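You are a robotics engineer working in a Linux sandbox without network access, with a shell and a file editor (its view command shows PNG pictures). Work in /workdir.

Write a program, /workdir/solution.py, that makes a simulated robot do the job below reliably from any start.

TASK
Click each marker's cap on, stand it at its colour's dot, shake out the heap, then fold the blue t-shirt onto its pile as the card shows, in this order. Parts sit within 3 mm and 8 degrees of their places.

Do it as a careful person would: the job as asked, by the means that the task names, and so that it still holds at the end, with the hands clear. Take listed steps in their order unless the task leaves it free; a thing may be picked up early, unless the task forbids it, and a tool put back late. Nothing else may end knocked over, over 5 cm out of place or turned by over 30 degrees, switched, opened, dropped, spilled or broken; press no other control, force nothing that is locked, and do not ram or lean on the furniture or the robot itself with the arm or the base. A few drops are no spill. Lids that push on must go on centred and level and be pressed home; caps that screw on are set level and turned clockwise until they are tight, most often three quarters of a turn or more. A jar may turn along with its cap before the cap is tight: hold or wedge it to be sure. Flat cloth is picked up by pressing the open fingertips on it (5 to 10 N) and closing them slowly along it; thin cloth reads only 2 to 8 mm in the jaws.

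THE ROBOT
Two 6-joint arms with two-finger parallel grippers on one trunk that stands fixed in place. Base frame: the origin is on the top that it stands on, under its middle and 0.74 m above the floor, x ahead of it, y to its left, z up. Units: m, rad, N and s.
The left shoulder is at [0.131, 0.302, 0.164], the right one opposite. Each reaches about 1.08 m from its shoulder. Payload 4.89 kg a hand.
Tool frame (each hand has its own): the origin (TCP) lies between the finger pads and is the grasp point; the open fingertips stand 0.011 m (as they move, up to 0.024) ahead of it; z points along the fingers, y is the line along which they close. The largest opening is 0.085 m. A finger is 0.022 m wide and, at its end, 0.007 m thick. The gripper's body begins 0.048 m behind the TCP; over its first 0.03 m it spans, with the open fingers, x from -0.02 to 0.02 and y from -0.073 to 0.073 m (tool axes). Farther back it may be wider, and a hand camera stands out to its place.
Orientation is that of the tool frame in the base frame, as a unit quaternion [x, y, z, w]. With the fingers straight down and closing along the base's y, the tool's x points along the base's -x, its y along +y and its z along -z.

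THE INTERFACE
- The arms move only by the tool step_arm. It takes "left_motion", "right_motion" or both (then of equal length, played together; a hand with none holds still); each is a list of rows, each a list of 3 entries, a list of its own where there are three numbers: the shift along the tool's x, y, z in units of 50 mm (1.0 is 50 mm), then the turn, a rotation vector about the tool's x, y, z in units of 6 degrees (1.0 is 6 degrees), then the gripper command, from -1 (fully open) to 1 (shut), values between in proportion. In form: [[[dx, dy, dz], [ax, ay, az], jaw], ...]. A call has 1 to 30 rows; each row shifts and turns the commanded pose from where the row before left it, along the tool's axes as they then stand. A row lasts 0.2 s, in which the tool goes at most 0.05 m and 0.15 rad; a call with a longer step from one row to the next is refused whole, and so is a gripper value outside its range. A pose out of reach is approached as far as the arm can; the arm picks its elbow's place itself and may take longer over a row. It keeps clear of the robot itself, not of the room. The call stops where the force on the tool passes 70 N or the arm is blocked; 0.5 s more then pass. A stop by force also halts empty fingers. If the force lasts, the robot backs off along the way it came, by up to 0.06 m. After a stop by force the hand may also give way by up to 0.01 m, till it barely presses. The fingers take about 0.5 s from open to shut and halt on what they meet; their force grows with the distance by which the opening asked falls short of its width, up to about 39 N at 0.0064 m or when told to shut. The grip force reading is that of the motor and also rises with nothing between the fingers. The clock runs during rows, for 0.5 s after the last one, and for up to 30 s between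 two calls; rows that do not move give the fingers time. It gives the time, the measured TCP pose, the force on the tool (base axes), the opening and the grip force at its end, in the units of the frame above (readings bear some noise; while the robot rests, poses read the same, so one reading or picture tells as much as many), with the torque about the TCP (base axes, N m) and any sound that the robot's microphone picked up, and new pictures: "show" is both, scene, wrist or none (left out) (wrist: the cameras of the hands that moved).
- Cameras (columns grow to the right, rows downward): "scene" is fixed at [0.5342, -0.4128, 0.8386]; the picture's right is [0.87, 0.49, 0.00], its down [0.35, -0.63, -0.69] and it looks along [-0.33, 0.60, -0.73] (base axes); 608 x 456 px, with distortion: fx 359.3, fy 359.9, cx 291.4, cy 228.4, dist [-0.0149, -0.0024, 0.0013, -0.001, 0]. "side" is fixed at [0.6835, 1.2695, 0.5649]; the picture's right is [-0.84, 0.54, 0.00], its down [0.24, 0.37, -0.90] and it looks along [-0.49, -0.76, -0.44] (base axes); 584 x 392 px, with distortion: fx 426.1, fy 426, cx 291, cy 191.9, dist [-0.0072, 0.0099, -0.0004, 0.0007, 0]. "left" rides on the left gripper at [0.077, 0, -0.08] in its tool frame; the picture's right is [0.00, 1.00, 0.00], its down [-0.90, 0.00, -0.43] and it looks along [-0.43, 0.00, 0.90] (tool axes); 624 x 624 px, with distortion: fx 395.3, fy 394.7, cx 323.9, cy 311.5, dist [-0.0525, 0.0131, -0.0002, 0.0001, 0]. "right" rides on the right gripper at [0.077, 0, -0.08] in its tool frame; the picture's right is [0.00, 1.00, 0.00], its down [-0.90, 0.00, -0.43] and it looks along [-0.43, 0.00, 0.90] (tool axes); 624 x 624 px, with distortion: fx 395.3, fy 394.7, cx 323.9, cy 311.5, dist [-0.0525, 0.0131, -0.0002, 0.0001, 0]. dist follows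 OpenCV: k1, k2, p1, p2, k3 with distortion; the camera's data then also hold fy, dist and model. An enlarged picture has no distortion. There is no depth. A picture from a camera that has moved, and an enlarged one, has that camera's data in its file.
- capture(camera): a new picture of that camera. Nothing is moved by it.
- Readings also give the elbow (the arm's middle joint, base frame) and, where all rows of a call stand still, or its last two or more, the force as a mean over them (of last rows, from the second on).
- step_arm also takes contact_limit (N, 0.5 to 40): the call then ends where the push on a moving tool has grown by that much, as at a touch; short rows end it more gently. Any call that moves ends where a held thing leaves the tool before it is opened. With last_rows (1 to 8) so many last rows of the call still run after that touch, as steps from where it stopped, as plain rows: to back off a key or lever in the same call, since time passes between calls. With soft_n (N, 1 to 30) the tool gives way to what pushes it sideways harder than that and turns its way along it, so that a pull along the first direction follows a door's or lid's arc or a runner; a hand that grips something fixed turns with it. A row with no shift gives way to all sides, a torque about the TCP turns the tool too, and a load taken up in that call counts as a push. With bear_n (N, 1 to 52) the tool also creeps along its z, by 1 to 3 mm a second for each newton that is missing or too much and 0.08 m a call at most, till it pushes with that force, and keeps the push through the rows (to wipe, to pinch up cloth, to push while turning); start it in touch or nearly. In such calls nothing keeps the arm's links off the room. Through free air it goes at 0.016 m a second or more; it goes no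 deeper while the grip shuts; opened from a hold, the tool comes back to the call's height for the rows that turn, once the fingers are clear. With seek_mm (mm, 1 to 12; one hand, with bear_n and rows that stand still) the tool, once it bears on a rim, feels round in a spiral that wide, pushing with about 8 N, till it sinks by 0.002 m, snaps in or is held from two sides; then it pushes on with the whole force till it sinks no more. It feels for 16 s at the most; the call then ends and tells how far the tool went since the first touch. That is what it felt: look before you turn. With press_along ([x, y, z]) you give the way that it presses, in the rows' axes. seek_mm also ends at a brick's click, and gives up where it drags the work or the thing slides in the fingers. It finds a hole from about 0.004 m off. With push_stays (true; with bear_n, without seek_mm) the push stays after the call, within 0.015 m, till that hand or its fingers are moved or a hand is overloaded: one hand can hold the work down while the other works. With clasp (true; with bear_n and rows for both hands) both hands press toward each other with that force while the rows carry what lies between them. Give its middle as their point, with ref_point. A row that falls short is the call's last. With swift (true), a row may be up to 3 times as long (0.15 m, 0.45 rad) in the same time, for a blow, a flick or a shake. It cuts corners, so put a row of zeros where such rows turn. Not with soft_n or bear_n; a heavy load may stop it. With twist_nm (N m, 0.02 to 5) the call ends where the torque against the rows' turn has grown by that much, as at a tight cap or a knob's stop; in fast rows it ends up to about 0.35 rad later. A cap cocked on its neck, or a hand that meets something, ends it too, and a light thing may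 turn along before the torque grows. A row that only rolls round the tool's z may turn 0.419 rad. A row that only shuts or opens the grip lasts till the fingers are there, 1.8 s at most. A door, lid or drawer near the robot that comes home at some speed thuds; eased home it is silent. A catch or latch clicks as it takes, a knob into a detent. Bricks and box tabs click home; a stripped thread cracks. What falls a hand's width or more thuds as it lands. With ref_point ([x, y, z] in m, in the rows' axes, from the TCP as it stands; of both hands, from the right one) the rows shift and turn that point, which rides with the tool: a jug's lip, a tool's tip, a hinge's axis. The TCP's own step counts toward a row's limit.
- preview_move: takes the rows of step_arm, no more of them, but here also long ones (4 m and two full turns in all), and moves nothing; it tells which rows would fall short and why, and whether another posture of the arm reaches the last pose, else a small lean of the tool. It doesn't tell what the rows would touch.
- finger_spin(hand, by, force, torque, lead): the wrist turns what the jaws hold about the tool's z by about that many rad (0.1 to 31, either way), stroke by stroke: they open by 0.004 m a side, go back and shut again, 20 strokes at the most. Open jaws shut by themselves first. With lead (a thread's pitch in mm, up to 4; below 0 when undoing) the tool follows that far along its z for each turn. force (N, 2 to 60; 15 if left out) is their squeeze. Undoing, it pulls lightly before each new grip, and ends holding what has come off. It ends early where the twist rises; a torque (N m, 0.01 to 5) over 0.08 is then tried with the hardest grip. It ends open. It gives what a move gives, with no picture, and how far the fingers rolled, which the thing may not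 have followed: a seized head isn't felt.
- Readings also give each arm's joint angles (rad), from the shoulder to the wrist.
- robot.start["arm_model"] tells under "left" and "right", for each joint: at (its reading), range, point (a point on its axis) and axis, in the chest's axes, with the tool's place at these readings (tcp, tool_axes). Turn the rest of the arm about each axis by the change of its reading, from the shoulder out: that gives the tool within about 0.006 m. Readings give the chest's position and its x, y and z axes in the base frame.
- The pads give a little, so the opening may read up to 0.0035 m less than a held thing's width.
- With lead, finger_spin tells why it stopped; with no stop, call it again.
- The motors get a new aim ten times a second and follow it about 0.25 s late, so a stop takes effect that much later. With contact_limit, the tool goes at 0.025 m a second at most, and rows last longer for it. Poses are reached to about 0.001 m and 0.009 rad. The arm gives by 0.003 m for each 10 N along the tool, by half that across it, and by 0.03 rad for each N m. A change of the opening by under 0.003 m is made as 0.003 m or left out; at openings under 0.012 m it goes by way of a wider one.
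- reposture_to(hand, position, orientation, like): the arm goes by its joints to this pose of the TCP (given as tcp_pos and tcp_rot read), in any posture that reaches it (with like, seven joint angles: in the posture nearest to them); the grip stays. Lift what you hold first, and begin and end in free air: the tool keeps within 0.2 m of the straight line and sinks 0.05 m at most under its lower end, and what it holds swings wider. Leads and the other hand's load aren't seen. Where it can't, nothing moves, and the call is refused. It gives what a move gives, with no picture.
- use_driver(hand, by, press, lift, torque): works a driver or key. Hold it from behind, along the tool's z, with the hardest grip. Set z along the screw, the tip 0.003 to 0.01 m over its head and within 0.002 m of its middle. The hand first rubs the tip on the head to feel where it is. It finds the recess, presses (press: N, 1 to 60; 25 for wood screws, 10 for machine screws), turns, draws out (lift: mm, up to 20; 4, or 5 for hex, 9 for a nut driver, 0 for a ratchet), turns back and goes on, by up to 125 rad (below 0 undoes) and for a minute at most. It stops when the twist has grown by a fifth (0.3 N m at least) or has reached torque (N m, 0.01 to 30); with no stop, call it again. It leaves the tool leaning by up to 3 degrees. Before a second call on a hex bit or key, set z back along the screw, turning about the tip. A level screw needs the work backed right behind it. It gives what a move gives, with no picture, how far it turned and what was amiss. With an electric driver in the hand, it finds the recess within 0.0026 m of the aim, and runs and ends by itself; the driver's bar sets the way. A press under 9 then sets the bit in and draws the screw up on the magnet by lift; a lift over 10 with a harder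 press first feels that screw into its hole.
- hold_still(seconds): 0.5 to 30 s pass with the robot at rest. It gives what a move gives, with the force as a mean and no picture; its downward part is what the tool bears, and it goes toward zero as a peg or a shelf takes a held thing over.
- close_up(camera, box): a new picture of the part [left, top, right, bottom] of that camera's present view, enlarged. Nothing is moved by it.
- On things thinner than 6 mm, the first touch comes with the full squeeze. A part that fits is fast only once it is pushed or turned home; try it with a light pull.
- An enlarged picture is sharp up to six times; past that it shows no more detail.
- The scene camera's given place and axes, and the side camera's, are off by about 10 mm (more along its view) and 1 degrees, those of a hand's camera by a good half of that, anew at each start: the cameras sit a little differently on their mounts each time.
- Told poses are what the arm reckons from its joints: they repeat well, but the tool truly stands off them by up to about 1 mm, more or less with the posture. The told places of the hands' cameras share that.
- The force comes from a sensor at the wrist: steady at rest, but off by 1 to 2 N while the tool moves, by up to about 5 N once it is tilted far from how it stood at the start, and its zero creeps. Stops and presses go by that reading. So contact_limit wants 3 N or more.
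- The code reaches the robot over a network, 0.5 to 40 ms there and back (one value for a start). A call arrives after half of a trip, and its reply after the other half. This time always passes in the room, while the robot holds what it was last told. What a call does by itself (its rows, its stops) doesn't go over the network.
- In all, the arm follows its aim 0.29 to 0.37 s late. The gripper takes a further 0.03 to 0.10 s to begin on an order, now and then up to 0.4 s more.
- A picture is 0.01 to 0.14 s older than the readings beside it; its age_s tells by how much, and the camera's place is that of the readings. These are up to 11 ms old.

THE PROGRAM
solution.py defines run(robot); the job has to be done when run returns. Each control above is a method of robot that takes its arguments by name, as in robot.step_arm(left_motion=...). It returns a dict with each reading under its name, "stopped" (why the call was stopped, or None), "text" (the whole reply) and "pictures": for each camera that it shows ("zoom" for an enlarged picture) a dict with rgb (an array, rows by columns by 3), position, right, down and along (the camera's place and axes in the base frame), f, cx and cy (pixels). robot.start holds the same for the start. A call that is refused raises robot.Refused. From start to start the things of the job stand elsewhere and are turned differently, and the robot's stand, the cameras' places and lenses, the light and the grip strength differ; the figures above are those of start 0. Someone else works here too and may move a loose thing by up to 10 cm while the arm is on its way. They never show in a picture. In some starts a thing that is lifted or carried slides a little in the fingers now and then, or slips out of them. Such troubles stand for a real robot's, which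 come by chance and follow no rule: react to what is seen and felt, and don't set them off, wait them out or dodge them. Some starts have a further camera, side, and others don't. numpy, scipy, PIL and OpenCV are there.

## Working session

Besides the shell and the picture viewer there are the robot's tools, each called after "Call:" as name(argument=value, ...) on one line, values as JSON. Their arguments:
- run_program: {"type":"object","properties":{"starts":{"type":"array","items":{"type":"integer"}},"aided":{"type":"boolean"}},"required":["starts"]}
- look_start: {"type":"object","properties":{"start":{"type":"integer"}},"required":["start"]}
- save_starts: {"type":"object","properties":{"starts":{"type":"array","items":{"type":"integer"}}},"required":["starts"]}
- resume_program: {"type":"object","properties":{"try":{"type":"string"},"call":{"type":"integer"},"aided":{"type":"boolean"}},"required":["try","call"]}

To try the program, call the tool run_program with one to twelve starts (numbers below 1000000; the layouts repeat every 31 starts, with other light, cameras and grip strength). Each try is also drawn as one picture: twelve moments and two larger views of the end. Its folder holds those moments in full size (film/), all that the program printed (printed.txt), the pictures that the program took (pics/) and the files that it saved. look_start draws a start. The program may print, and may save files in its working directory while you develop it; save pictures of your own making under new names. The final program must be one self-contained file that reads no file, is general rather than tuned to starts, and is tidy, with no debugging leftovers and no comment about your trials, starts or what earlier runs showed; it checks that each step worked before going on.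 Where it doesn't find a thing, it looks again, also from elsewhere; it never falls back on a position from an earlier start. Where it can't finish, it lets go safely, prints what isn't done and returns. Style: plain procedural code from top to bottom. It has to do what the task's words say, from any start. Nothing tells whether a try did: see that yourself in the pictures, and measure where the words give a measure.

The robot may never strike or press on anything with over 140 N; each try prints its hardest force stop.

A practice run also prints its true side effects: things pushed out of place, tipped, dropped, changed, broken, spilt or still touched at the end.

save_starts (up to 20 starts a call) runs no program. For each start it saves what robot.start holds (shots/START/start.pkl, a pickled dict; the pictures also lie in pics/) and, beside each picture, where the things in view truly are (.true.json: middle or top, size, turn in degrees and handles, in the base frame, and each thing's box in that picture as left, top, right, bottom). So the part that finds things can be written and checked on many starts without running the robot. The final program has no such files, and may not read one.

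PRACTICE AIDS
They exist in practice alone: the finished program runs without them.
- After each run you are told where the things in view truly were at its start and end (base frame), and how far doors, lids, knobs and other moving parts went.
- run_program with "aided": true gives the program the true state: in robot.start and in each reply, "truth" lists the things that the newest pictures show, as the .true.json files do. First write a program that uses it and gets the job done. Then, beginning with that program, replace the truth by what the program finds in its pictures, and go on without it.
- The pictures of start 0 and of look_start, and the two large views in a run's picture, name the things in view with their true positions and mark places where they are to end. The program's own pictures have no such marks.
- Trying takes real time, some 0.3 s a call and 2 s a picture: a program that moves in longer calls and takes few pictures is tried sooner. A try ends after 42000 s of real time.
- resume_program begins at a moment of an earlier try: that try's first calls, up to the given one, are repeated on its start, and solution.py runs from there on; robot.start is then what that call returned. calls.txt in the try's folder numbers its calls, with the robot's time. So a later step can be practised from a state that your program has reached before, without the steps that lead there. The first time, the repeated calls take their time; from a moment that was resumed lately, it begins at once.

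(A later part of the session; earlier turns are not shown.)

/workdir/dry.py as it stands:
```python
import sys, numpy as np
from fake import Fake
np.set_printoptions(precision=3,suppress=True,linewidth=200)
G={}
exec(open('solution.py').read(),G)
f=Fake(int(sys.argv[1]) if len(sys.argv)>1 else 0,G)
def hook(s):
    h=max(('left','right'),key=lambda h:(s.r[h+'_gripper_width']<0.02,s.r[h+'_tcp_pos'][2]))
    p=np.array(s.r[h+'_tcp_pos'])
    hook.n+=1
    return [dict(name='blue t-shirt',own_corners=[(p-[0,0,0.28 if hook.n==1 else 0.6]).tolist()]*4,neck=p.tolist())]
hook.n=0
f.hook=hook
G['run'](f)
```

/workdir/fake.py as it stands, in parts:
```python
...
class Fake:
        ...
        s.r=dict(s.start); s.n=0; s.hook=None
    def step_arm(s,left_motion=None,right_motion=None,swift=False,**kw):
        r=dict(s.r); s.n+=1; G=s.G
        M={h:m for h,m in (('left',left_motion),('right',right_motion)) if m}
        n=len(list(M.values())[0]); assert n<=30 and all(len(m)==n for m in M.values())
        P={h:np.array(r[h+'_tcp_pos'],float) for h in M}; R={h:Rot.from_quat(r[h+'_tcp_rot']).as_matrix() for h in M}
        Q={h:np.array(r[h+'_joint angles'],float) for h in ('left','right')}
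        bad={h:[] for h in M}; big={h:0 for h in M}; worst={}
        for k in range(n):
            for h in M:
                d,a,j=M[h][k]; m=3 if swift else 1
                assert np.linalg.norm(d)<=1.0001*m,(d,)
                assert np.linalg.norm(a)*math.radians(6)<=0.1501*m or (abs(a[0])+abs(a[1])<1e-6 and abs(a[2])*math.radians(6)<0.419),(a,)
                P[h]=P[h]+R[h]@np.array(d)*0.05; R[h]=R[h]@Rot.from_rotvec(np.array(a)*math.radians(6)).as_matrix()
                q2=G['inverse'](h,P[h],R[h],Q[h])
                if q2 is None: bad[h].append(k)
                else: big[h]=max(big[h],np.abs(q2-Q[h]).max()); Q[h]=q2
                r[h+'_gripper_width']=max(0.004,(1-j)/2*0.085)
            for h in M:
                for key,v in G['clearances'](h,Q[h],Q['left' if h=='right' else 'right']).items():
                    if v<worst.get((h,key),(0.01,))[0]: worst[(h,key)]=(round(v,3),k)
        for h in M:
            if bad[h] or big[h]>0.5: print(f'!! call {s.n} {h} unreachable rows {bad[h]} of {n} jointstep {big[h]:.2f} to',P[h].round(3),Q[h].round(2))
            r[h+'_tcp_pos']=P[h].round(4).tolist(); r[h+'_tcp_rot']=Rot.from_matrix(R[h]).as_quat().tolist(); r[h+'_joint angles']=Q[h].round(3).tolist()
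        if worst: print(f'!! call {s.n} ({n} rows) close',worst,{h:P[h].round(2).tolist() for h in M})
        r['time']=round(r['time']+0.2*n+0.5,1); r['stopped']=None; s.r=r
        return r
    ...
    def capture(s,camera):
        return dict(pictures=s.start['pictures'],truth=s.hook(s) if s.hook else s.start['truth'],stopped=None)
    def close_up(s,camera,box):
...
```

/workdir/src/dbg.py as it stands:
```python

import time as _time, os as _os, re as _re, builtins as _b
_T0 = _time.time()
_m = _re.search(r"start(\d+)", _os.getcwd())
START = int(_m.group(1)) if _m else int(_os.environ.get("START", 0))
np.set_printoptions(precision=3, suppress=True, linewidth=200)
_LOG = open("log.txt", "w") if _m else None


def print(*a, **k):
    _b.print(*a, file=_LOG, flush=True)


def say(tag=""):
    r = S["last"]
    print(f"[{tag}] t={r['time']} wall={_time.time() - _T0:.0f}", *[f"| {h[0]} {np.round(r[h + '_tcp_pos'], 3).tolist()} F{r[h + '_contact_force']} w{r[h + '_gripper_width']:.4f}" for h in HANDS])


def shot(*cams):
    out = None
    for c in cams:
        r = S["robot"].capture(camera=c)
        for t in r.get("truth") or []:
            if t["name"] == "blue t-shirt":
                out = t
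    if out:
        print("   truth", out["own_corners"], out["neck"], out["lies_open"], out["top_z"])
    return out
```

View /workdir/tmp/a.png

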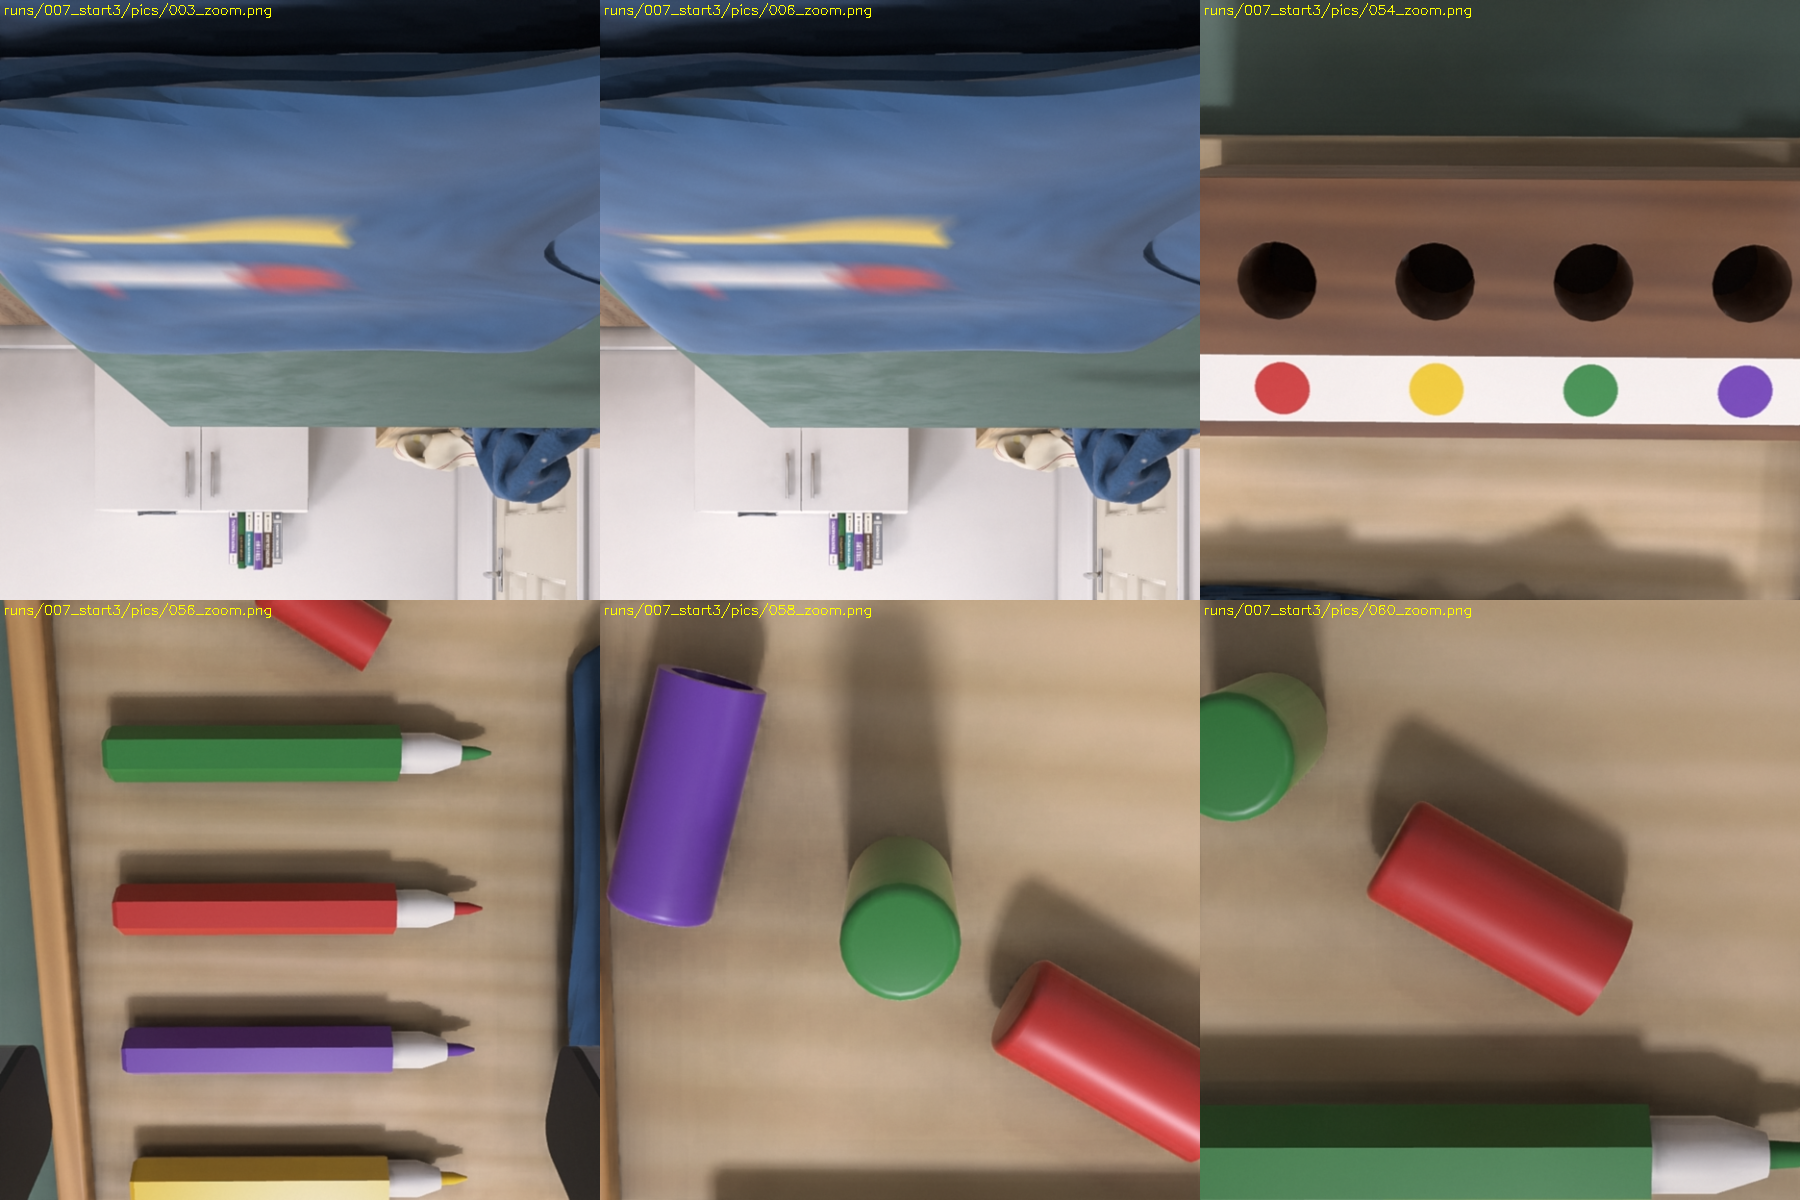

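```bash
cd /workdir; cat > src/base.py <<'EOF'
import math
import numpy as np
import cv2
from scipy import ndimage
from scipy.optimize import least_squares
from scipy.spatial.transform import Rotation as Rot

HANDS = ("left", "right")
X, Y, Z = np.eye(3)
DEG = math.pi / 180
OPEN = 0.085
S = {}


def unit(v):
    v = np.asarray(v, float)
    return v / max(np.linalg.norm(v), 1e-12)


def vec(x, y, z):
    return np.array([x, y, z], float)


def at(p, z):
    return vec(p[0], p[1], z)


def flat(angle):
    return vec(math.cos(angle), math.sin(angle), 0)


def spin(axis, angle):
    return Rot.from_rotvec(unit(axis) * angle).as_matrix()


def frame(z, y):
    z = unit(z)
    y = np.asarray(y, float)
    y = unit(y - z * (y @ z))
    return np.column_stack([np.cross(y, z), y, z])


def tool(heading=0.0, tilt=0.0):
    """Fingers leaning from straight down toward the heading (degrees); the camera rides on the heading's side."""
    return spin(Z, heading * DEG) @ spin(Y, -tilt * DEG) @ frame(-Z, -Y)


def begin(robot):
    S.update(robot=robot, last=robot.start, jaw={h: -1.0 for h in HANDS}, mount={h: np.zeros(6) for h in HANDS})


def call(name, **kw):
    reply = getattr(S["robot"], name)(**kw)
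    if "left_tcp_pos" in reply:
        S["last"] = reply
    return reply


def pose(hand):
    r = S["last"]
    return np.array(r[hand + "_tcp_pos"], float), Rot.from_quat(r[hand + "_tcp_rot"]).as_matrix()


def opening(hand):
    return S["last"][hand + "_gripper_width"]


def force(hand):
    return np.array(S["last"][hand + "_contact_force"], float)


def jaw_of(width):
    return float(np.clip(1 - 2 * width / OPEN, -1, 1))


def tip_ahead(width):
    return float(np.interp(width, [0, 0.02, 0.04, 0.06, OPEN], [0.0235, 0.024, 0.022, 0.018, 0.010]))


def line(a, b, n):
    (p, R), (q, Q) = a[:2], b[:2]
    w = Rot.from_matrix(R.T @ Q).as_rotvec()
    return [(p + (q - p) * k / n, R @ Rot.from_rotvec(w * k / n).as_matrix(), *b[2:]) for k in range(1, n + 1)]


def rows_between(a, b, step, turn):
    return int(max(1, math.ceil(np.linalg.norm(b[0] - a[0]) / step), math.ceil(Rot.from_matrix(a[1].T @ b[1]).magnitude() / turn)))


def play(paths, **kw):
    count = max(len(p) for p in paths.values())
    rows = {}
    for hand, path in paths.items():
        path = list(path) + [path[-1]] * (count - len(path))
        p, R = pose(hand)
        rows[hand] = []
        for q, Q, *width in path:
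            if width:
                S["jaw"][hand] = jaw_of(width[0])
            rows[hand].append([(R.T @ (q - p) / 0.05).tolist(), (Rot.from_matrix(R.T @ Q).as_rotvec() / (6 * DEG)).tolist(), S["jaw"][hand]])
            p, R = q, Q
    for i in range(0, count, 30):
        reply = call("step_arm", **{h + "_motion": r[i:i + 30] for h, r in rows.items()}, **kw)
        if reply["stopped"]:
            print("stopped:", reply["stopped"])
            break
    return reply


def through(stops, step=0.048, turn=0.145):
    """Rows for both hands through a list of stops; each stop maps hands to (place, axes[, opening])."""
    hands = [h for h in HANDS if any(h in s for s in stops)]
    now = {h: pose(h) for h in hands}
    paths = {h: [] for h in hands}
    for stop in stops:
        goal = {h: (np.array(stop[h][0], float), *stop[h][1:]) if h in stop else now[h][:2] for h in hands}
        n = max(rows_between(now[h], goal[h], stop.get("step", step), turn) for h in hands)
        for h in hands:
            paths[h] += line(now[h], goal[h], max(n, stop.get("rows", 1)))
        now = goal
    return paths


def go(*stops, step=0.048, turn=0.145, **kw):
    goal = {h: kw.pop(h) for h in HANDS if h in kw}
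    return play(through(list(stops) or [goal], step, turn), **kw)
EOF
cat > src/cam.py <<'EOF'


def view(picture, hand=None):
    """A picture with its lens and its place; a hand camera's place is corrected by the measured mount."""
    axes = np.column_stack([picture["right"], picture["down"], picture["along"]])
    u, _, vt = np.linalg.svd(axes)
    axes, place = u @ vt, np.array(picture["position"], float)
    lens = np.array([[picture["f"], 0, picture["cx"]], [0, picture.get("fy", picture["f"]), picture["cy"]], [0, 0, 1.0]])
    return {"rgb": picture["rgb"], "lens": lens, "dist": np.array(picture.get("dist", np.zeros(5)), float), "place": place, "axes": axes}


def snap(hand):
    return view(S["robot"].capture(camera=hand)["pictures"][hand], hand)


def project(v, points):
    local = (np.reshape(points, (-1, 3)) - v["place"]) @ v["axes"]
    xy = local[:, :2] / np.maximum(local[:, 2:], 1e-3)
    r2 = np.minimum((xy ** 2).sum(1, keepdims=True), 2.0)
    k1, k2, p1, p2, _ = v["dist"]
    x, y = xy[:, :1], xy[:, 1:]
    xy = xy * (1 + k1 * r2 + k2 * r2 ** 2) + np.hstack([2 * p1 * x * y + p2 * (r2 + 2 * x * x), p1 * (r2 + 2 * y * y) + 2 * p2 * x * y]) * (r2 < 2)
    return xy * v["lens"][[0, 1], [0, 1]] + v["lens"][:2, 2]


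def rays(v, pixels):
    n = cv2.undistortPoints(np.array(pixels, float).reshape(-1, 1, 2), v["lens"], v["dist"]).reshape(-1, 2)
    return np.column_stack([n, np.ones(len(n))]) @ v["axes"].T


def on_level(v, pixels, z):
    d = rays(v, pixels)
    return v["place"] + d * (z - v["place"][2]) / d[:, 2:]


def from_above(v, corner, size, z, cell):
    """The picture laid onto the level z: rows run along x from the corner, columns along y."""
    xs, ys = (corner[k] + cell * np.arange(round(size[k] / cell)) for k in (0, 1))
    uv = project(v, np.stack(np.meshgrid(xs, ys, [z], indexing="ij"), -1)).reshape(len(xs), len(ys), 2).astype(np.float32)
    return cv2.remap(v["rgb"], uv[..., 0], uv[..., 1], cv2.INTER_LINEAR), uv
EOF
cat > src/x5.py <<'EOF'

CELL = 0.002
_n = [0]


def blue_shape(v, corner, size, z):
    im, uv = from_above(v, corner, size, z, CELL)
    L = np.log(cv2.GaussianBlur(im, (0, 0), 0.8).astype(float) + 8)
    m = (L[..., 2] - L[..., 1] > 0.12) & (L[..., 2] - L[..., 0] > 0.3) & (im.max(2) > 20)
    m = ndimage.binary_opening(ndimage.binary_fill_holes(ndimage.binary_closing(m, iterations=2)), iterations=1)
    lab, n = ndimage.label(m)
    m = lab == 1 + np.argmax(np.bincount(lab.ravel())[1:])
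    c = max(cv2.findContours(m.astype(np.uint8), cv2.RETR_EXTERNAL, cv2.CHAIN_APPROX_NONE)[0], key=len)[:, 0]
    out = im[:, :, ::-1].copy()
    cv2.polylines(out, [c], True, (0, 255, 255), 1)
    _n[0] += 1
    S["dbg"] = (out, corner, f"o{_n[0]}.png")
    return c[:, ::-1] * CELL + corner, np.argwhere(m) * CELL + corner


def mark(points, truth=None):
    out, corner, name = S["dbg"]
    out = cv2.resize(out, None, fx=2, fy=2)
    px = lambda p: tuple(int(round(a)) for a in ((np.array(p[:2]) - corner) / CELL * 2)[::-1])
    for p in points:
        cv2.circle(out, px(p), 5, (0, 0, 255), 2)
    if truth:
        for k, p in enumerate(truth["own_corners"] + [truth["neck"]]):
            cv2.circle(out, px(p), 2, (255, 255, 255), -1)
            cv2.putText(out, ["H0", "H1", "S2", "S3", "N"][k], px(p), 0, 0.5, (255, 255, 255), 1)
    if _LOG:
        cv2.imwrite(name, out)


def look(hand):
    r = S["robot"].capture(camera=hand)
    t = [t for t in r.get("truth") or [] if t["name"] == "blue t-shirt"]
    if t:
        print("   truth", t[0]["own_corners"], t[0]["neck"], t[0]["lies_open"], t[0]["top_z"])
    return view(r["pictures"][hand]), t[0] if t else None


def tip_pose(point, R, width, height):
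    """The tool's place at which the lowest edge of the fingertips stands this high over the point."""
    return np.array(point, float) + Z * (height + 0.011 * abs(R[2, 0])) - R[:, 2] * tip_ahead(width)


def pinch(spots, level, width, via=()):
    """spots: hand -> (xy, axes)"""
    go(*via, {h: (tip_pose(at(p, level), R, width, 0.07), R, width) for h, (p, R) in spots.items()},
       {h: (tip_pose(at(p, level), R, width, 0.010), R, width) for h, (p, R) in spots.items()} | {"step": 0.025})
    say("over")
    steps = [width] * 3 + list(np.linspace(width, 0, V["close"] + 1)[1:])
    if V["bear"]:
        for h, (p, R) in spots.items():
            r = call("step_arm", **{h + "_motion": [[[0, 0, 0], [0, 0, 0], jaw_of(w)] for w in steps]}, bear_n=V["bear"], press_along=(R.T @ -Z).tolist())
            S["jaw"][h] = 1.0
            say("pinch " + h)
    else:
        play({h: [(tip_pose(at(p, level), R, w, -0.001), R, w) for w in steps[1:]] for h, (p, R) in spots.items()})
        say("pinch")


def release(hands, then):
    now = {h: pose(h) for h in hands}
    go({h: (p + Z * 0.006, R, 0.045) for h, (p, R) in now.items()} | {"rows": 2}, {h: (p + Z * 0.10, R) for h, (p, R) in now.items()}, *then)


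def shake(hands, along, size, n):
    now = {h: pose(h) for h in hands}
    play({h: [(p + along * size, R), (p, R)] * n + [(p, R)] * 2 for h, (p, R) in now.items()}, swift=True)


def run(robot):
    global V
    begin(robot)
    V = VARIANTS[START % len(VARIANTS)]
    print(V)
    T = {t["name"]: t for t in robot.start["truth"]}
    dx, dy = S["shift"] = np.array(T["class board"]["centre"][:2]) - [0.285, -0.002]
    edge = 0.52 + dx
    RL, RR = tool(90, 0), tool(90, 35)
    LOOK = (vec(0.52 + dx, 0.45 + dy / 2, 0.48), tool(180, 20), OPEN)
    REST = (vec(0.36, 0.0, 0.30), RR)
    go({"left": ([0.35, 0.75 + dy, 0.35], tool(170, 0)), "right": ([0.42, 0.0, 0.32], tool(135, 15))}, {"left": ([0.13, 0.95 + dy, 0.30], tool(180, 20)), "right": REST})
    v, t = look("left")
    c, body = blue_shape(v, np.array([-0.25, 0.8 + dy]), (0.5, 0.4), -0.035)
    mid = body.mean(0)
    p = c[np.argmax(np.linalg.norm(c - mid, axis=1))]
    out = unit(p - mid)
    p = p - out * 0.012
    mark([p], t)
    pinch({"left": (p, tool(180, 0))}, -0.04, 0.05)
    R = tool(180, 0)
    go({"left": (at(p, 0.35), R)}, {"left": ([0.25, 0.85 + dy, 0.58], tool(135, 0))}, {"left": ([0.36 + dx, 0.76 + dy, 0.62], tool(90, 15))}); say("hang")
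    shake(["left"], -Z, 0.12, 3); say("shaken")
    shot("side")
    go({"left": ([0.36 + dx, 0.76 + dy, 0.50], tool(90, 10))}, {"left": ([0.36 + dx, 0.55 + dy, 0.20], RL)}, {"left": ([0.36 + dx, 0.27 + dy, 0.04], RL)}); say("laid")
    release(["left"], [{"left": LOOK}]); say("looking")
    for cycle in range(2):
        v, t = look("left")
        c, body = blue_shape(v, np.array([0.05, 0.215 + dy]), (0.56, 0.64), 0.004)
        d = np.linalg.norm(c[:, None] - c[None], axis=2)
        a, b = sorted(c[list(np.unravel_index(d.argmax(), d.shape))], key=lambda p: p[1])
        a, b = (body[np.linalg.norm(body - e, axis=1) < 0.025].mean(0) for e in (a, b))
        mark([a, b], t)
        if not _LOG:
            a, b = np.array([0.36 - 0.16 * cycle, 0.27 + dy]), np.array([0.36 - 0.16 * cycle, 0.77 + dy])
        span = np.linalg.norm(a - b)
        print("span", span)
        pinch({"left": (b, RL), "right": (a, RR)}, 0.0, V["width"], via=[{"left": (at((b + LOOK[0][:2]) / 2 + [0.05, 0.05], 0.3), tool(120, 0))}])
        RH = tool(75, 50)
        y0 = 0.22 + dy / 2
        go({"left": (at(b, 0.15), RL), "right": (at(a, 0.15), RR)}, {"left": ([edge, y0 + span, 0.45], tool(80, 15)), "right": ([edge, y0, 0.45], RH)}); say("up")
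        go(left=(pose("left")[0] + Y * 0.05, pose("left")[1]), right=(pose("right")[0] - Y * 0.05, RH), step=0.005, contact_limit=3); say("taut")
        span = np.linalg.norm(pose("left")[0] - pose("right")[0]) - 0.01
        print("taut", span)
        y0 = 0.505 + dy - span / 2
        both = lambda x, z, L=RL, R=RR: {"left": ([x, y0 + span, z], L), "right": ([x, y0, z], R)}
        go(both(edge + 0.02, 0.45, tool(80, 15), RH))
        shake(HANDS, -Z, 0.10, 2); say("shaken")
        shot("side")
        if V["low"]:
            go(both(edge + 0.04, 0.10), both(0.30, 0.06), both(0.21, 0.03) | {"step": 0.03})
        else:
            go(both(edge + 0.02, 0.34), both(0.30, 0.10), both(0.21, 0.03) | {"step": 0.03})
        say("laid")
        release(HANDS, [{"left": ([0.35, 0.75 + dy, 0.3], tool(120, 0)), "right": REST}, {"left": LOOK}]); say("looking")
    v, t = look("left")
    blue_shape(v, np.array([0.05, 0.215 + dy]), (0.56, 0.64), 0.004)
    mark([], t)


VARIANTS = [dict(bear=7, close=3, width=0.05, low=1), dict(bear=0, close=3, width=0.05, low=0), dict(bear=7, close=1, width=0.04, low=0), dict(bear=0, close=1, width=0.04, low=1)]
EOF
cat > mk.sh <<'EOF'
#!/bin/bash
cd /workdir/src; cat "$@" > ../solution.py
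EOF
chmod +x mk.sh; ./mk.sh base.py kin.py cam.py dbg.py x5.py; sed -i 's/^f.hook=hook//' dry.py; sed -i 's/return dict(pictures=s.start\[.pictures.\],truth/return dict(pictures={camera:s.start["pictures"]["side"]},truth/' fake.py; for s in 0 4 13 2; do echo $s; START=$s python3 dry.py $s | grep -E '!!|Error|error' | cut -c1-200; done
```

```text
0
4
!! call 2 (14 rows) close {('left', 'back wall'): (-0.033, 13)} {'left': [-0.23, 1.29, -0.01]}
!! call 3 (6 rows) close {('left', 'back wall'): (-0.033, 5)} {'left': [-0.23, 1.29, -0.01]}
!! call 4 left unreachable rows [1, 2, 3, 4, 5, 6, 7, 8, 9, 10, 11, 12] of 28 jointstep 0.59 to [0.36 0.86 0.62] [-1.18  0.14  0.    0.75  1.14  1.67 -2.76]
!! call 4 (28 rows) close {('left', 'back wall'): (-0.033, 12)} {'left': [0.36, 0.86, 0.62]}
!! call 5 left unreachable rows [] of 8 jointstep 0.52 to [0.36 0.86 0.62] [-1.18  0.14  0.    0.75  1.14  1.67 -2.76]
!! call 15 left unreachable rows [16, 17] of 18 jointstep 0.11 to [0.21 0.9  0.03] [-1.45  0.31  0.    2.07  2.37  1.57 -3.02]
!! call 15 (18 rows) close {('left', 'other arm'): (-0.016, 16), ('right', 'other arm'): (-0.016, 16)} {'left': [0.21, 0.9, 0.03], 'right': [0.21, 0.31, 0.03]}
!! call 16 left unreachable rows [0, 1, 2, 3] of 22 jointstep 0.28 to [0.52 0.5  0.48] [-0.39  0.18  0.    0.97  0.83  1.7  -0.37]
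!! call 16 (22 rows) close {('left', 'other arm'): (-0.017, 0), ('right', 'other arm'): (-0.017, 0)} {'left': [0.52, 0.5, 0.48], 'right': [0.36, 0.0, 0.3]}
!! call 17 left unreachable rows [17, 18, 19, 20] of 21 jointstep 0.22 to [0.2  0.87 0.03] [-1.51  0.08  0.    2.14  2.21  1.57 -3.03]
!! call 17 (21 rows) close {('left', 'other arm'): (-0.05, 19), ('right', 'other arm'): (-0.05, 19), ('right', 'pole'): (0.004, 20)} {'left': [0.2, 0.87, 0.03], 'right': [0.2, 0.36, 0.03]}
!! call 18 left unreachable rows [0, 1, 2, 3, 4, 5] of 6 jointstep 0.00 to [0.2  0.87 0.03] [-1.51  0.08  0.    2.14  2.21  1.57 -3.03]
!! call 18 (6 rows) close {('left', 'other arm'): (-0.05, 0)} {'left': [0.2, 0.87, 0.03]}
!! call 19 (6 rows) close {('right', 'pole'): (0.005, 5), ('right', 'other arm'): (-0.05, 0)} {'right': [0.2, 0.36, 0.03]}
!! call 20 left unreachable rows [0, 1, 2, 3] of 13 jointstep 0.22 to [0.52 0.77 0.45] [-0.82  0.08  0.    1.3   1.6   1.71 -2.59]
!! call 20 (13 rows) close {('left', 'other arm'): (-0.047, 1), ('right', 'other arm'): (-0.047, 1)} {'left': [0.52, 0.77, 0.45], 'right': [0.52, 0.27, 0.45]}
!! call 24 left unreachable rows [16, 17] of 18 jointstep 0.11 to [0.21 0.9  0.03] [-1.45  0.31  0.    2.07  2.37  1.57 -3.02]
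!! call 24 (18 rows) close {('left', 'other arm'): (-0.016, 16), ('right', 'other arm'): (-0.016, 16)} {'left': [0.21, 0.9, 0.03], 'right': [0.21, 0.31, 0.03]}
!! call 25 left unreachable rows [0, 1, 2, 3] of 22 jointstep 0.28 to [0.52 0.5  0.48] [-0.39  0.18  0.    0.97  0.83  1.7  -0.37]
!! call 25 (22 rows) close {('left', 'other arm'): (-0.017, 0), ('right', 'other arm'): (-0.017, 0)} {'left': [0.52, 0.5, 0.48], 'right': [0.36, -0.0, 0.3]}
13
!! call 14 left unreachable rows [14] of 15 jointstep 0.14 to [0.21 0.7  0.03] [-1.44 -0.13  0.    2.56  2.43  1.57 -3.01]
!! call 15 left unreachable rows [0, 1, 2, 3] of 18 jointstep 0.45 to [0.52 0.4  0.48] [-0.21  0.17  0.    0.98  0.81  1.64 -0.2 ]
!! call 16 left unreachable rows [14, 15, 16, 17] of 18 jointstep 0.23 to [0.2  0.67 0.03] [-1.43 -0.45  0.    2.51  2.06  1.57 -2.92]
!! call 17 left unreachable rows [0, 1, 2, 3, 4] of 5 jointstep 0.00 to [0.2   0.67  0.022] [-1.43 -0.45  0.    2.51  2.06  1.57 -2.92]
!! call 18 left unreachable rows [0, 1, 2] of 13 jointstep 0.16 to [0.52 0.67 0.45] [-0.68 -0.03  0.    1.41  1.58  1.74 -2.44]
!! call 22 left unreachable rows [14] of 15 jointstep 0.14 to [0.21 0.7  0.03] [-1.44 -0.13  0.    2.56  2.43  1.57 -3.01]
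!! call 23 left unreachable rows [0, 1, 2, 3] of 18 jointstep 0.45 to [0.52 0.4  0.48] [-0.21  0.17  0.    0.98  0.81  1.64 -0.2 ]
2
!! call 4 left unreachable rows [7] of 25 jointstep 0.28 to [0.41 0.81 0.62] [-1.04  0.14  0.    0.76  1.12  1.7  -2.62]
!! call 5 left unreachable rows [] of 8 jointstep 0.52 to [0.41 0.81 0.62] [-1.04  0.14  0.    0.76  1.12  1.7  -2.62]
!! call 15 left unreachable rows [14] of 15 jointstep 0.18 to [0.21 0.85 0.03] [-1.48  0.19  0.    2.22  2.41  1.57 -3.05]
!! call 16 left unreachable rows [0, 1, 2, 3] of 21 jointstep 0.32 to [0.57  0.475 0.48 ] [-0.32  0.32  0.    0.8   0.78  1.68 -0.3 ]
!! call 17 left unreachable rows [16, 17, 18, 19] of 20 jointstep 0.22 to [0.2   0.82  0.032] [-1.49 -0.04  0.    2.24  2.2   1.57 -3.  ]
!! call 17 (20 rows) close {('left', 'other arm'): (-0.005, 19), ('right', 'other arm'): (-0.005, 19)} {'left': [0.2, 0.82, 0.03], 'right': [0.2, 0.31, 0.03]}
!! call 18 left unreachable rows [0, 1, 2, 3] of 4 jointstep 0.00 to [0.2   0.82  0.032] [-1.49 -0.04  0.    2.24  2.2   1.57 -3.  ]
!! call 18 (4 rows) close {('left', 'other arm'): (-0.005, 3)} {'left': [0.2, 0.82, 0.03]}
!! call 19 (4 rows) close {('right', 'other arm'): (-0.005, 3)} {'right': [0.2, 0.31, 0.03]}
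!! call 20 left unreachable rows [0, 1, 2, 3] of 14 jointstep 0.21 to [0.57  0.745 0.45 ] [-0.73  0.16  0.    1.21  1.57  1.73 -2.49]
!! call 20 (14 rows) close {('left', 'other arm'): (-0.011, 2), ('right', 'other arm'): (-0.011, 2)} {'left': [0.57, 0.74, 0.45], 'right': [0.57, 0.24, 0.45]}
!! call 24 left unreachable rows [14] of 15 jointstep 0.18 to [0.21 0.85 0.03] [-1.48  0.19  0.    2.22  2.41  1.57 -3.05]
!! call 25 left unreachable rows [0, 1, 2, 3] of 21 jointstep 0.32 to [0.57  0.475 0.48 ] [-0.32  0.32  0.    0.8   0.78  1.68 -0.3 ]Traceback (most recent call last):
  File "/workdir/dry.py", line 14, in <module>
    G['run'](f)
    ~~~~~~~~^^^
  File "<string>", line 363, in run
  File "<string>", line 273, in blue_shape
    return _wrapfunc(a, 'argmax', axis=axis, out=out, **kwds)
    return bound(*args, **kwds)
ValueError: attempt to get argmax of an empty sequence
```

```bash
cd /workdir; ls; ls src runs; cat src/base.py src/kin.py src/cam.py src/dbg.py
```

```text
dry.py
fake.py
geo.py
mk.sh
pics
runs
shots
solution.py
src
start0
stats.py
t1.py
t2.py
tmp
tools.py
runs:
002_start1
004_start5
005_start3
006_start0
006_start11
006_start3
006_start7
007_start3

src:
base.py
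cam.py
dbg.py
kin.py
x1.py
x2.py
x3.py
x4.py
x5.py
import math
import numpy as np
import cv2
from scipy import ndimage
from scipy.optimize import least_squares
from scipy.spatial.transform import Rotation as Rot

HANDS = ("left", "right")
X, Y, Z = np.eye(3)
DEG = math.pi / 180
OPEN = 0.085
S = {}


def unit(v):
    v = np.asarray(v, float)
    return v / max(np.linalg.norm(v), 1e-12)


def vec(x, y, z):
    return np.array([x, y, z], float)


def at(p, z):
    return vec(p[0], p[1], z)


def flat(angle):
    return vec(math.cos(angle), math.sin(angle), 0)


def spin(axis, angle):
    return Rot.from_rotvec(unit(axis) * angle).as_matrix()


def frame(z, y):
    z = unit(z)
    y = np.asarray(y, float)
    y = unit(y - z * (y @ z))
    return np.column_stack([np.cross(y, z), y, z])


def tool(heading=0.0, tilt=0.0):
    """Fingers leaning from straight down toward the heading (degrees); the camera rides on the heading's side."""
    return spin(Z, heading * DEG) @ spin(Y, -tilt * DEG) @ frame(-Z, -Y)


def begin(robot):
    S.update(robot=robot, last=robot.start, jaw={h: -1.0 for h in HANDS}, mount={h: np.zeros(6) for h in HANDS})


def call(name, **kw):
    reply = getattr(S["robot"], name)(**kw)
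    if "left_tcp_pos" in reply:
        S["last"] = reply
    return reply


def pose(hand):
    r = S["last"]
    return np.array(r[hand + "_tcp_pos"], float), Rot.from_quat(r[hand + "_tcp_rot"]).as_matrix()


def opening(hand):
    return S["last"][hand + "_gripper_width"]


def force(hand):
    return np.array(S["last"][hand + "_contact_force"], float)


def jaw_of(width):
    return float(np.clip(1 - 2 * width / OPEN, -1, 1))


def tip_ahead(width):
    return float(np.interp(width, [0, 0.02, 0.04, 0.06, OPEN], [0.0235, 0.024, 0.022, 0.018, 0.010]))


def line(a, b, n):
    (p, R), (q, Q) = a[:2], b[:2]
    w = Rot.from_matrix(R.T @ Q).as_rotvec()
    return [(p + (q - p) * k / n, R @ Rot.from_rotvec(w * k / n).as_matrix(), *b[2:]) for k in range(1, n + 1)]


def rows_between(a, b, step, turn):
    return int(max(1, math.ceil(np.linalg.norm(b[0] - a[0]) / step), math.ceil(Rot.from_matrix(a[1].T @ b[1]).magnitude() / turn)))


def play(paths, **kw):
    count = max(len(p) for p in paths.values())
    rows = {}
    for hand, path in paths.items():
        path = list(path) + [path[-1]] * (count - len(path))
        p, R = pose(hand)
        rows[hand] = []
        for q, Q, *width in path:
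            if width:
                S["jaw"][hand] = jaw_of(width[0])
            rows[hand].append([(R.T @ (q - p) / 0.05).tolist(), (Rot.from_matrix(R.T @ Q).as_rotvec() / (6 * DEG)).tolist(), S["jaw"][hand]])
            p, R = q, Q
    for i in range(0, count, 30):
        reply = call("step_arm", **{h + "_motion": r[i:i + 30] for h, r in rows.items()}, **kw)
        if reply["stopped"]:
            print("stopped:", reply["stopped"])
            break
    return reply


def through(stops, step=0.048, turn=0.145):
    """Rows for both hands through a list of stops; each stop maps hands to (place, axes[, opening])."""
    hands = [h for h in HANDS if any(h in s for s in stops)]
    now = {h: pose(h) for h in hands}
    paths = {h: [] for h in hands}
    for stop in stops:
        goal = {h: (np.array(stop[h][0], float), *stop[h][1:]) if h in stop else now[h][:2] for h in hands}
        n = max(rows_between(now[h], goal[h], stop.get("step", step), turn) for h in hands)
        for h in hands:
            paths[h] += line(now[h], goal[h], max(n, stop.get("rows", 1)))
        now = goal
    return paths


def go(*stops, step=0.048, turn=0.145, **kw):
    goal = {h: kw.pop(h) for h in HANDS if h in kw}
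    return play(through(list(stops) or [goal], step, turn), **kw)


def joints(hand):
    return np.array(S["last"][hand + "_joint angles"], float)


def forward(hand, q):
    """The tool's place and axes, and each joint's point and axis, at the joint angles q."""
    model = S["robot"].start["arm_model"][hand]
    R, t = np.eye(3), np.zeros(3)
    points, axes = np.zeros((7, 3)), np.zeros((7, 3))
    for i in range(7):
        points[i] = R @ model["point"][i] + t
        axes[i] = R @ model["axis"][i]
        if i != 2:
            T = rodrigues(axes[i] * (q[i] - model["at"][i]))
            R, t = T @ R, T @ (t - points[i]) + points[i]
    chest = np.array(S["robot"].start["chest position"])
    return R @ model["tcp"] + t + chest, R @ np.array(model["tool_axes"]).T, points + chest, axes


def rodrigues(w):
    return cv2.Rodrigues(np.asarray(w, float))[0]


def inverse(hand, p, R, q):
    """The joint angles near q that bring the tool to this pose, or None."""
    q = np.array(q, float)
    low, high = np.array(S["robot"].start["arm_model"][hand]["range"]).T
    for _ in range(30):
        tip, axes_now, points, axes = forward(hand, q)
        miss = np.r_[p - tip, 0.3 * cv2.Rodrigues(R @ axes_now.T)[0].ravel()]
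        if np.linalg.norm(miss) < 5e-4:
            return q if np.all((q >= low) & (q <= high)) else None
        J = np.hstack([np.cross(axes, tip - points), 0.3 * axes]).T
        change = J.T @ np.linalg.solve(J @ J.T + 1e-5 * np.eye(6), miss)
        q += change * min(1.0, 0.4 / np.abs(change).max())
    return None


def balls(hand, q):
    """Spheres that cover the arm from its shoulder to the gripper's body: middles and radii."""
    tip, R, P, A = forward(hand, q)
    out = unit(P[1] - P[0])
    wrist = tip - 0.242 * R[:, 2]
    rods = [(P[0] + 0.06 * out, P[0] + 0.16 * out, 0.066, 3), (P[1], P[3] + 0.131 * out, 0.055, 8),
            (P[3], P[3] + 0.15 * out, 0.064, 4), (P[3], P[4], 0.046, 9), (P[4] - 0.02 * out, P[5], 0.046, 4),
            (P[5] - 0.02 * unit(wrist - P[5]), wrist, 0.046, 4), (wrist - 0.02 * R[:, 2], tip - 0.09 * R[:, 2], 0.044, 6),
            (tip + R @ [0.05, 0, -0.10], tip + R @ [0.08, 0, -0.09], 0.028, 2)]
    return (np.vstack([np.linspace(a, b, n) for a, b, _, n in rods]), np.concatenate([[r] * n for _, _, r, n in rods]))


def clearances(hand, q, other=None):
    """How far the arm keeps from each thing that it must not touch."""
    c, r = balls(hand, q)
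    dx, dy = S.get("shift", (0.0, 0.1))
    gaps = {"back wall": c[:, 0] - r + 0.33 - dx, "side wall": c[:, 1] - r + 0.63 - dy,
            "table": np.where((c[:, 0] < 0.53 + dx + r) & (c[:, 1] < 0.81 + dy + r), c[:, 2] - r, c[:, 2] - r + 0.04),
            "pole": np.hypot(c[:, 0] + 0.01, c[:, 1]) - r - np.where(c[:, 2] - r < 0.12, 0.07, 0.03)}
    own = np.linalg.norm(c[24:, None] - c[None, :11], axis=2) - r[24:, None] - r[None, :11]
    gaps["itself"] = own
    rest = "left" if hand == "right" else "right"
    for side in (1, -1):
        gaps[f"base {side}"] = np.hypot(np.hypot(c[20:, 0] - 0.06, c[20:, 1] - 0.42 * side), np.maximum(c[20:, 2] - 0.17, 0)) - r[20:] - 0.07
    d, s = balls(rest, joints(rest) if other is None else other)
    gaps["other arm"] = np.linalg.norm(c[:, None] - d[None], axis=2) - r[:, None] - s[None]
    return {k: float(v.min()) for k, v in gaps.items()}


def view(picture, hand=None):
    """A picture with its lens and its place; a hand camera's place is corrected by the measured mount."""
    axes = np.column_stack([picture["right"], picture["down"], picture["along"]])
    u, _, vt = np.linalg.svd(axes)
    axes, place = u @ vt, np.array(picture["position"], float)
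    lens = np.array([[picture["f"], 0, picture["cx"]], [0, picture.get("fy", picture["f"]), picture["cy"]], [0, 0, 1.0]])
    return {"rgb": picture["rgb"], "lens": lens, "dist": np.array(picture.get("dist", np.zeros(5)), float), "place": place, "axes": axes}


def snap(hand):
    return view(S["robot"].capture(camera=hand)["pictures"][hand], hand)


def project(v, points):
    local = (np.reshape(points, (-1, 3)) - v["place"]) @ v["axes"]
    xy = local[:, :2] / np.maximum(local[:, 2:], 1e-3)
    r2 = np.minimum((xy ** 2).sum(1, keepdims=True), 2.0)
    k1, k2, p1, p2, _ = v["dist"]
    x, y = xy[:, :1], xy[:, 1:]
    xy = xy * (1 + k1 * r2 + k2 * r2 ** 2) + np.hstack([2 * p1 * x * y + p2 * (r2 + 2 * x * x), p1 * (r2 + 2 * y * y) + 2 * p2 * x * y]) * (r2 < 2)
    return xy * v["lens"][[0, 1], [0, 1]] + v["lens"][:2, 2]


def rays(v, pixels):
    n = cv2.undistortPoints(np.array(pixels, float).reshape(-1, 1, 2), v["lens"], v["dist"]).reshape(-1, 2)
    return np.column_stack([n, np.ones(len(n))]) @ v["axes"].T


def on_level(v, pixels, z):
    d = rays(v, pixels)
    return v["place"] + d * (z - v["place"][2]) / d[:, 2:]


def from_above(v, corner, size, z, cell):
    """The picture laid onto the level z: rows run along x from the corner, columns along y."""
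    xs, ys = (corner[k] + cell * np.arange(round(size[k] / cell)) for k in (0, 1))
    uv = project(v, np.stack(np.meshgrid(xs, ys, [z], indexing="ij"), -1)).reshape(len(xs), len(ys), 2).astype(np.float32)
    return cv2.remap(v["rgb"], uv[..., 0], uv[..., 1], cv2.INTER_LINEAR), uv

import time as _time, os as _os, re as _re, builtins as _b
_T0 = _time.time()
_m = _re.search(r"start(\d+)", _os.getcwd())
START = int(_m.group(1)) if _m else int(_os.environ.get("START", 0))
np.set_printoptions(precision=3, suppress=True, linewidth=200)
_LOG = open("log.txt", "w") if _m else None


def print(*a, **k):
    _b.print(*a, file=_LOG, flush=True)


def say(tag=""):
    r = S["last"]
    print(f"[{tag}] t={r['time']} wall={_time.time() - _T0:.0f}", *[f"| {h[0]} {np.round(r[h + '_tcp_pos'], 3).tolist()} F{r[h + '_contact_force']} w{r[h + '_gripper_width']:.4f}" for h in HANDS])


def shot(*cams):
    out = None
    for c in cams:
        r = S["robot"].capture(camera=c)
        for t in r.get("truth") or []:
            if t["name"] == "blue t-shirt":
                out = t
    if out:
        print("   truth", out["own_corners"], out["neck"], out["lies_open"], out["top_z"])
    return out
```

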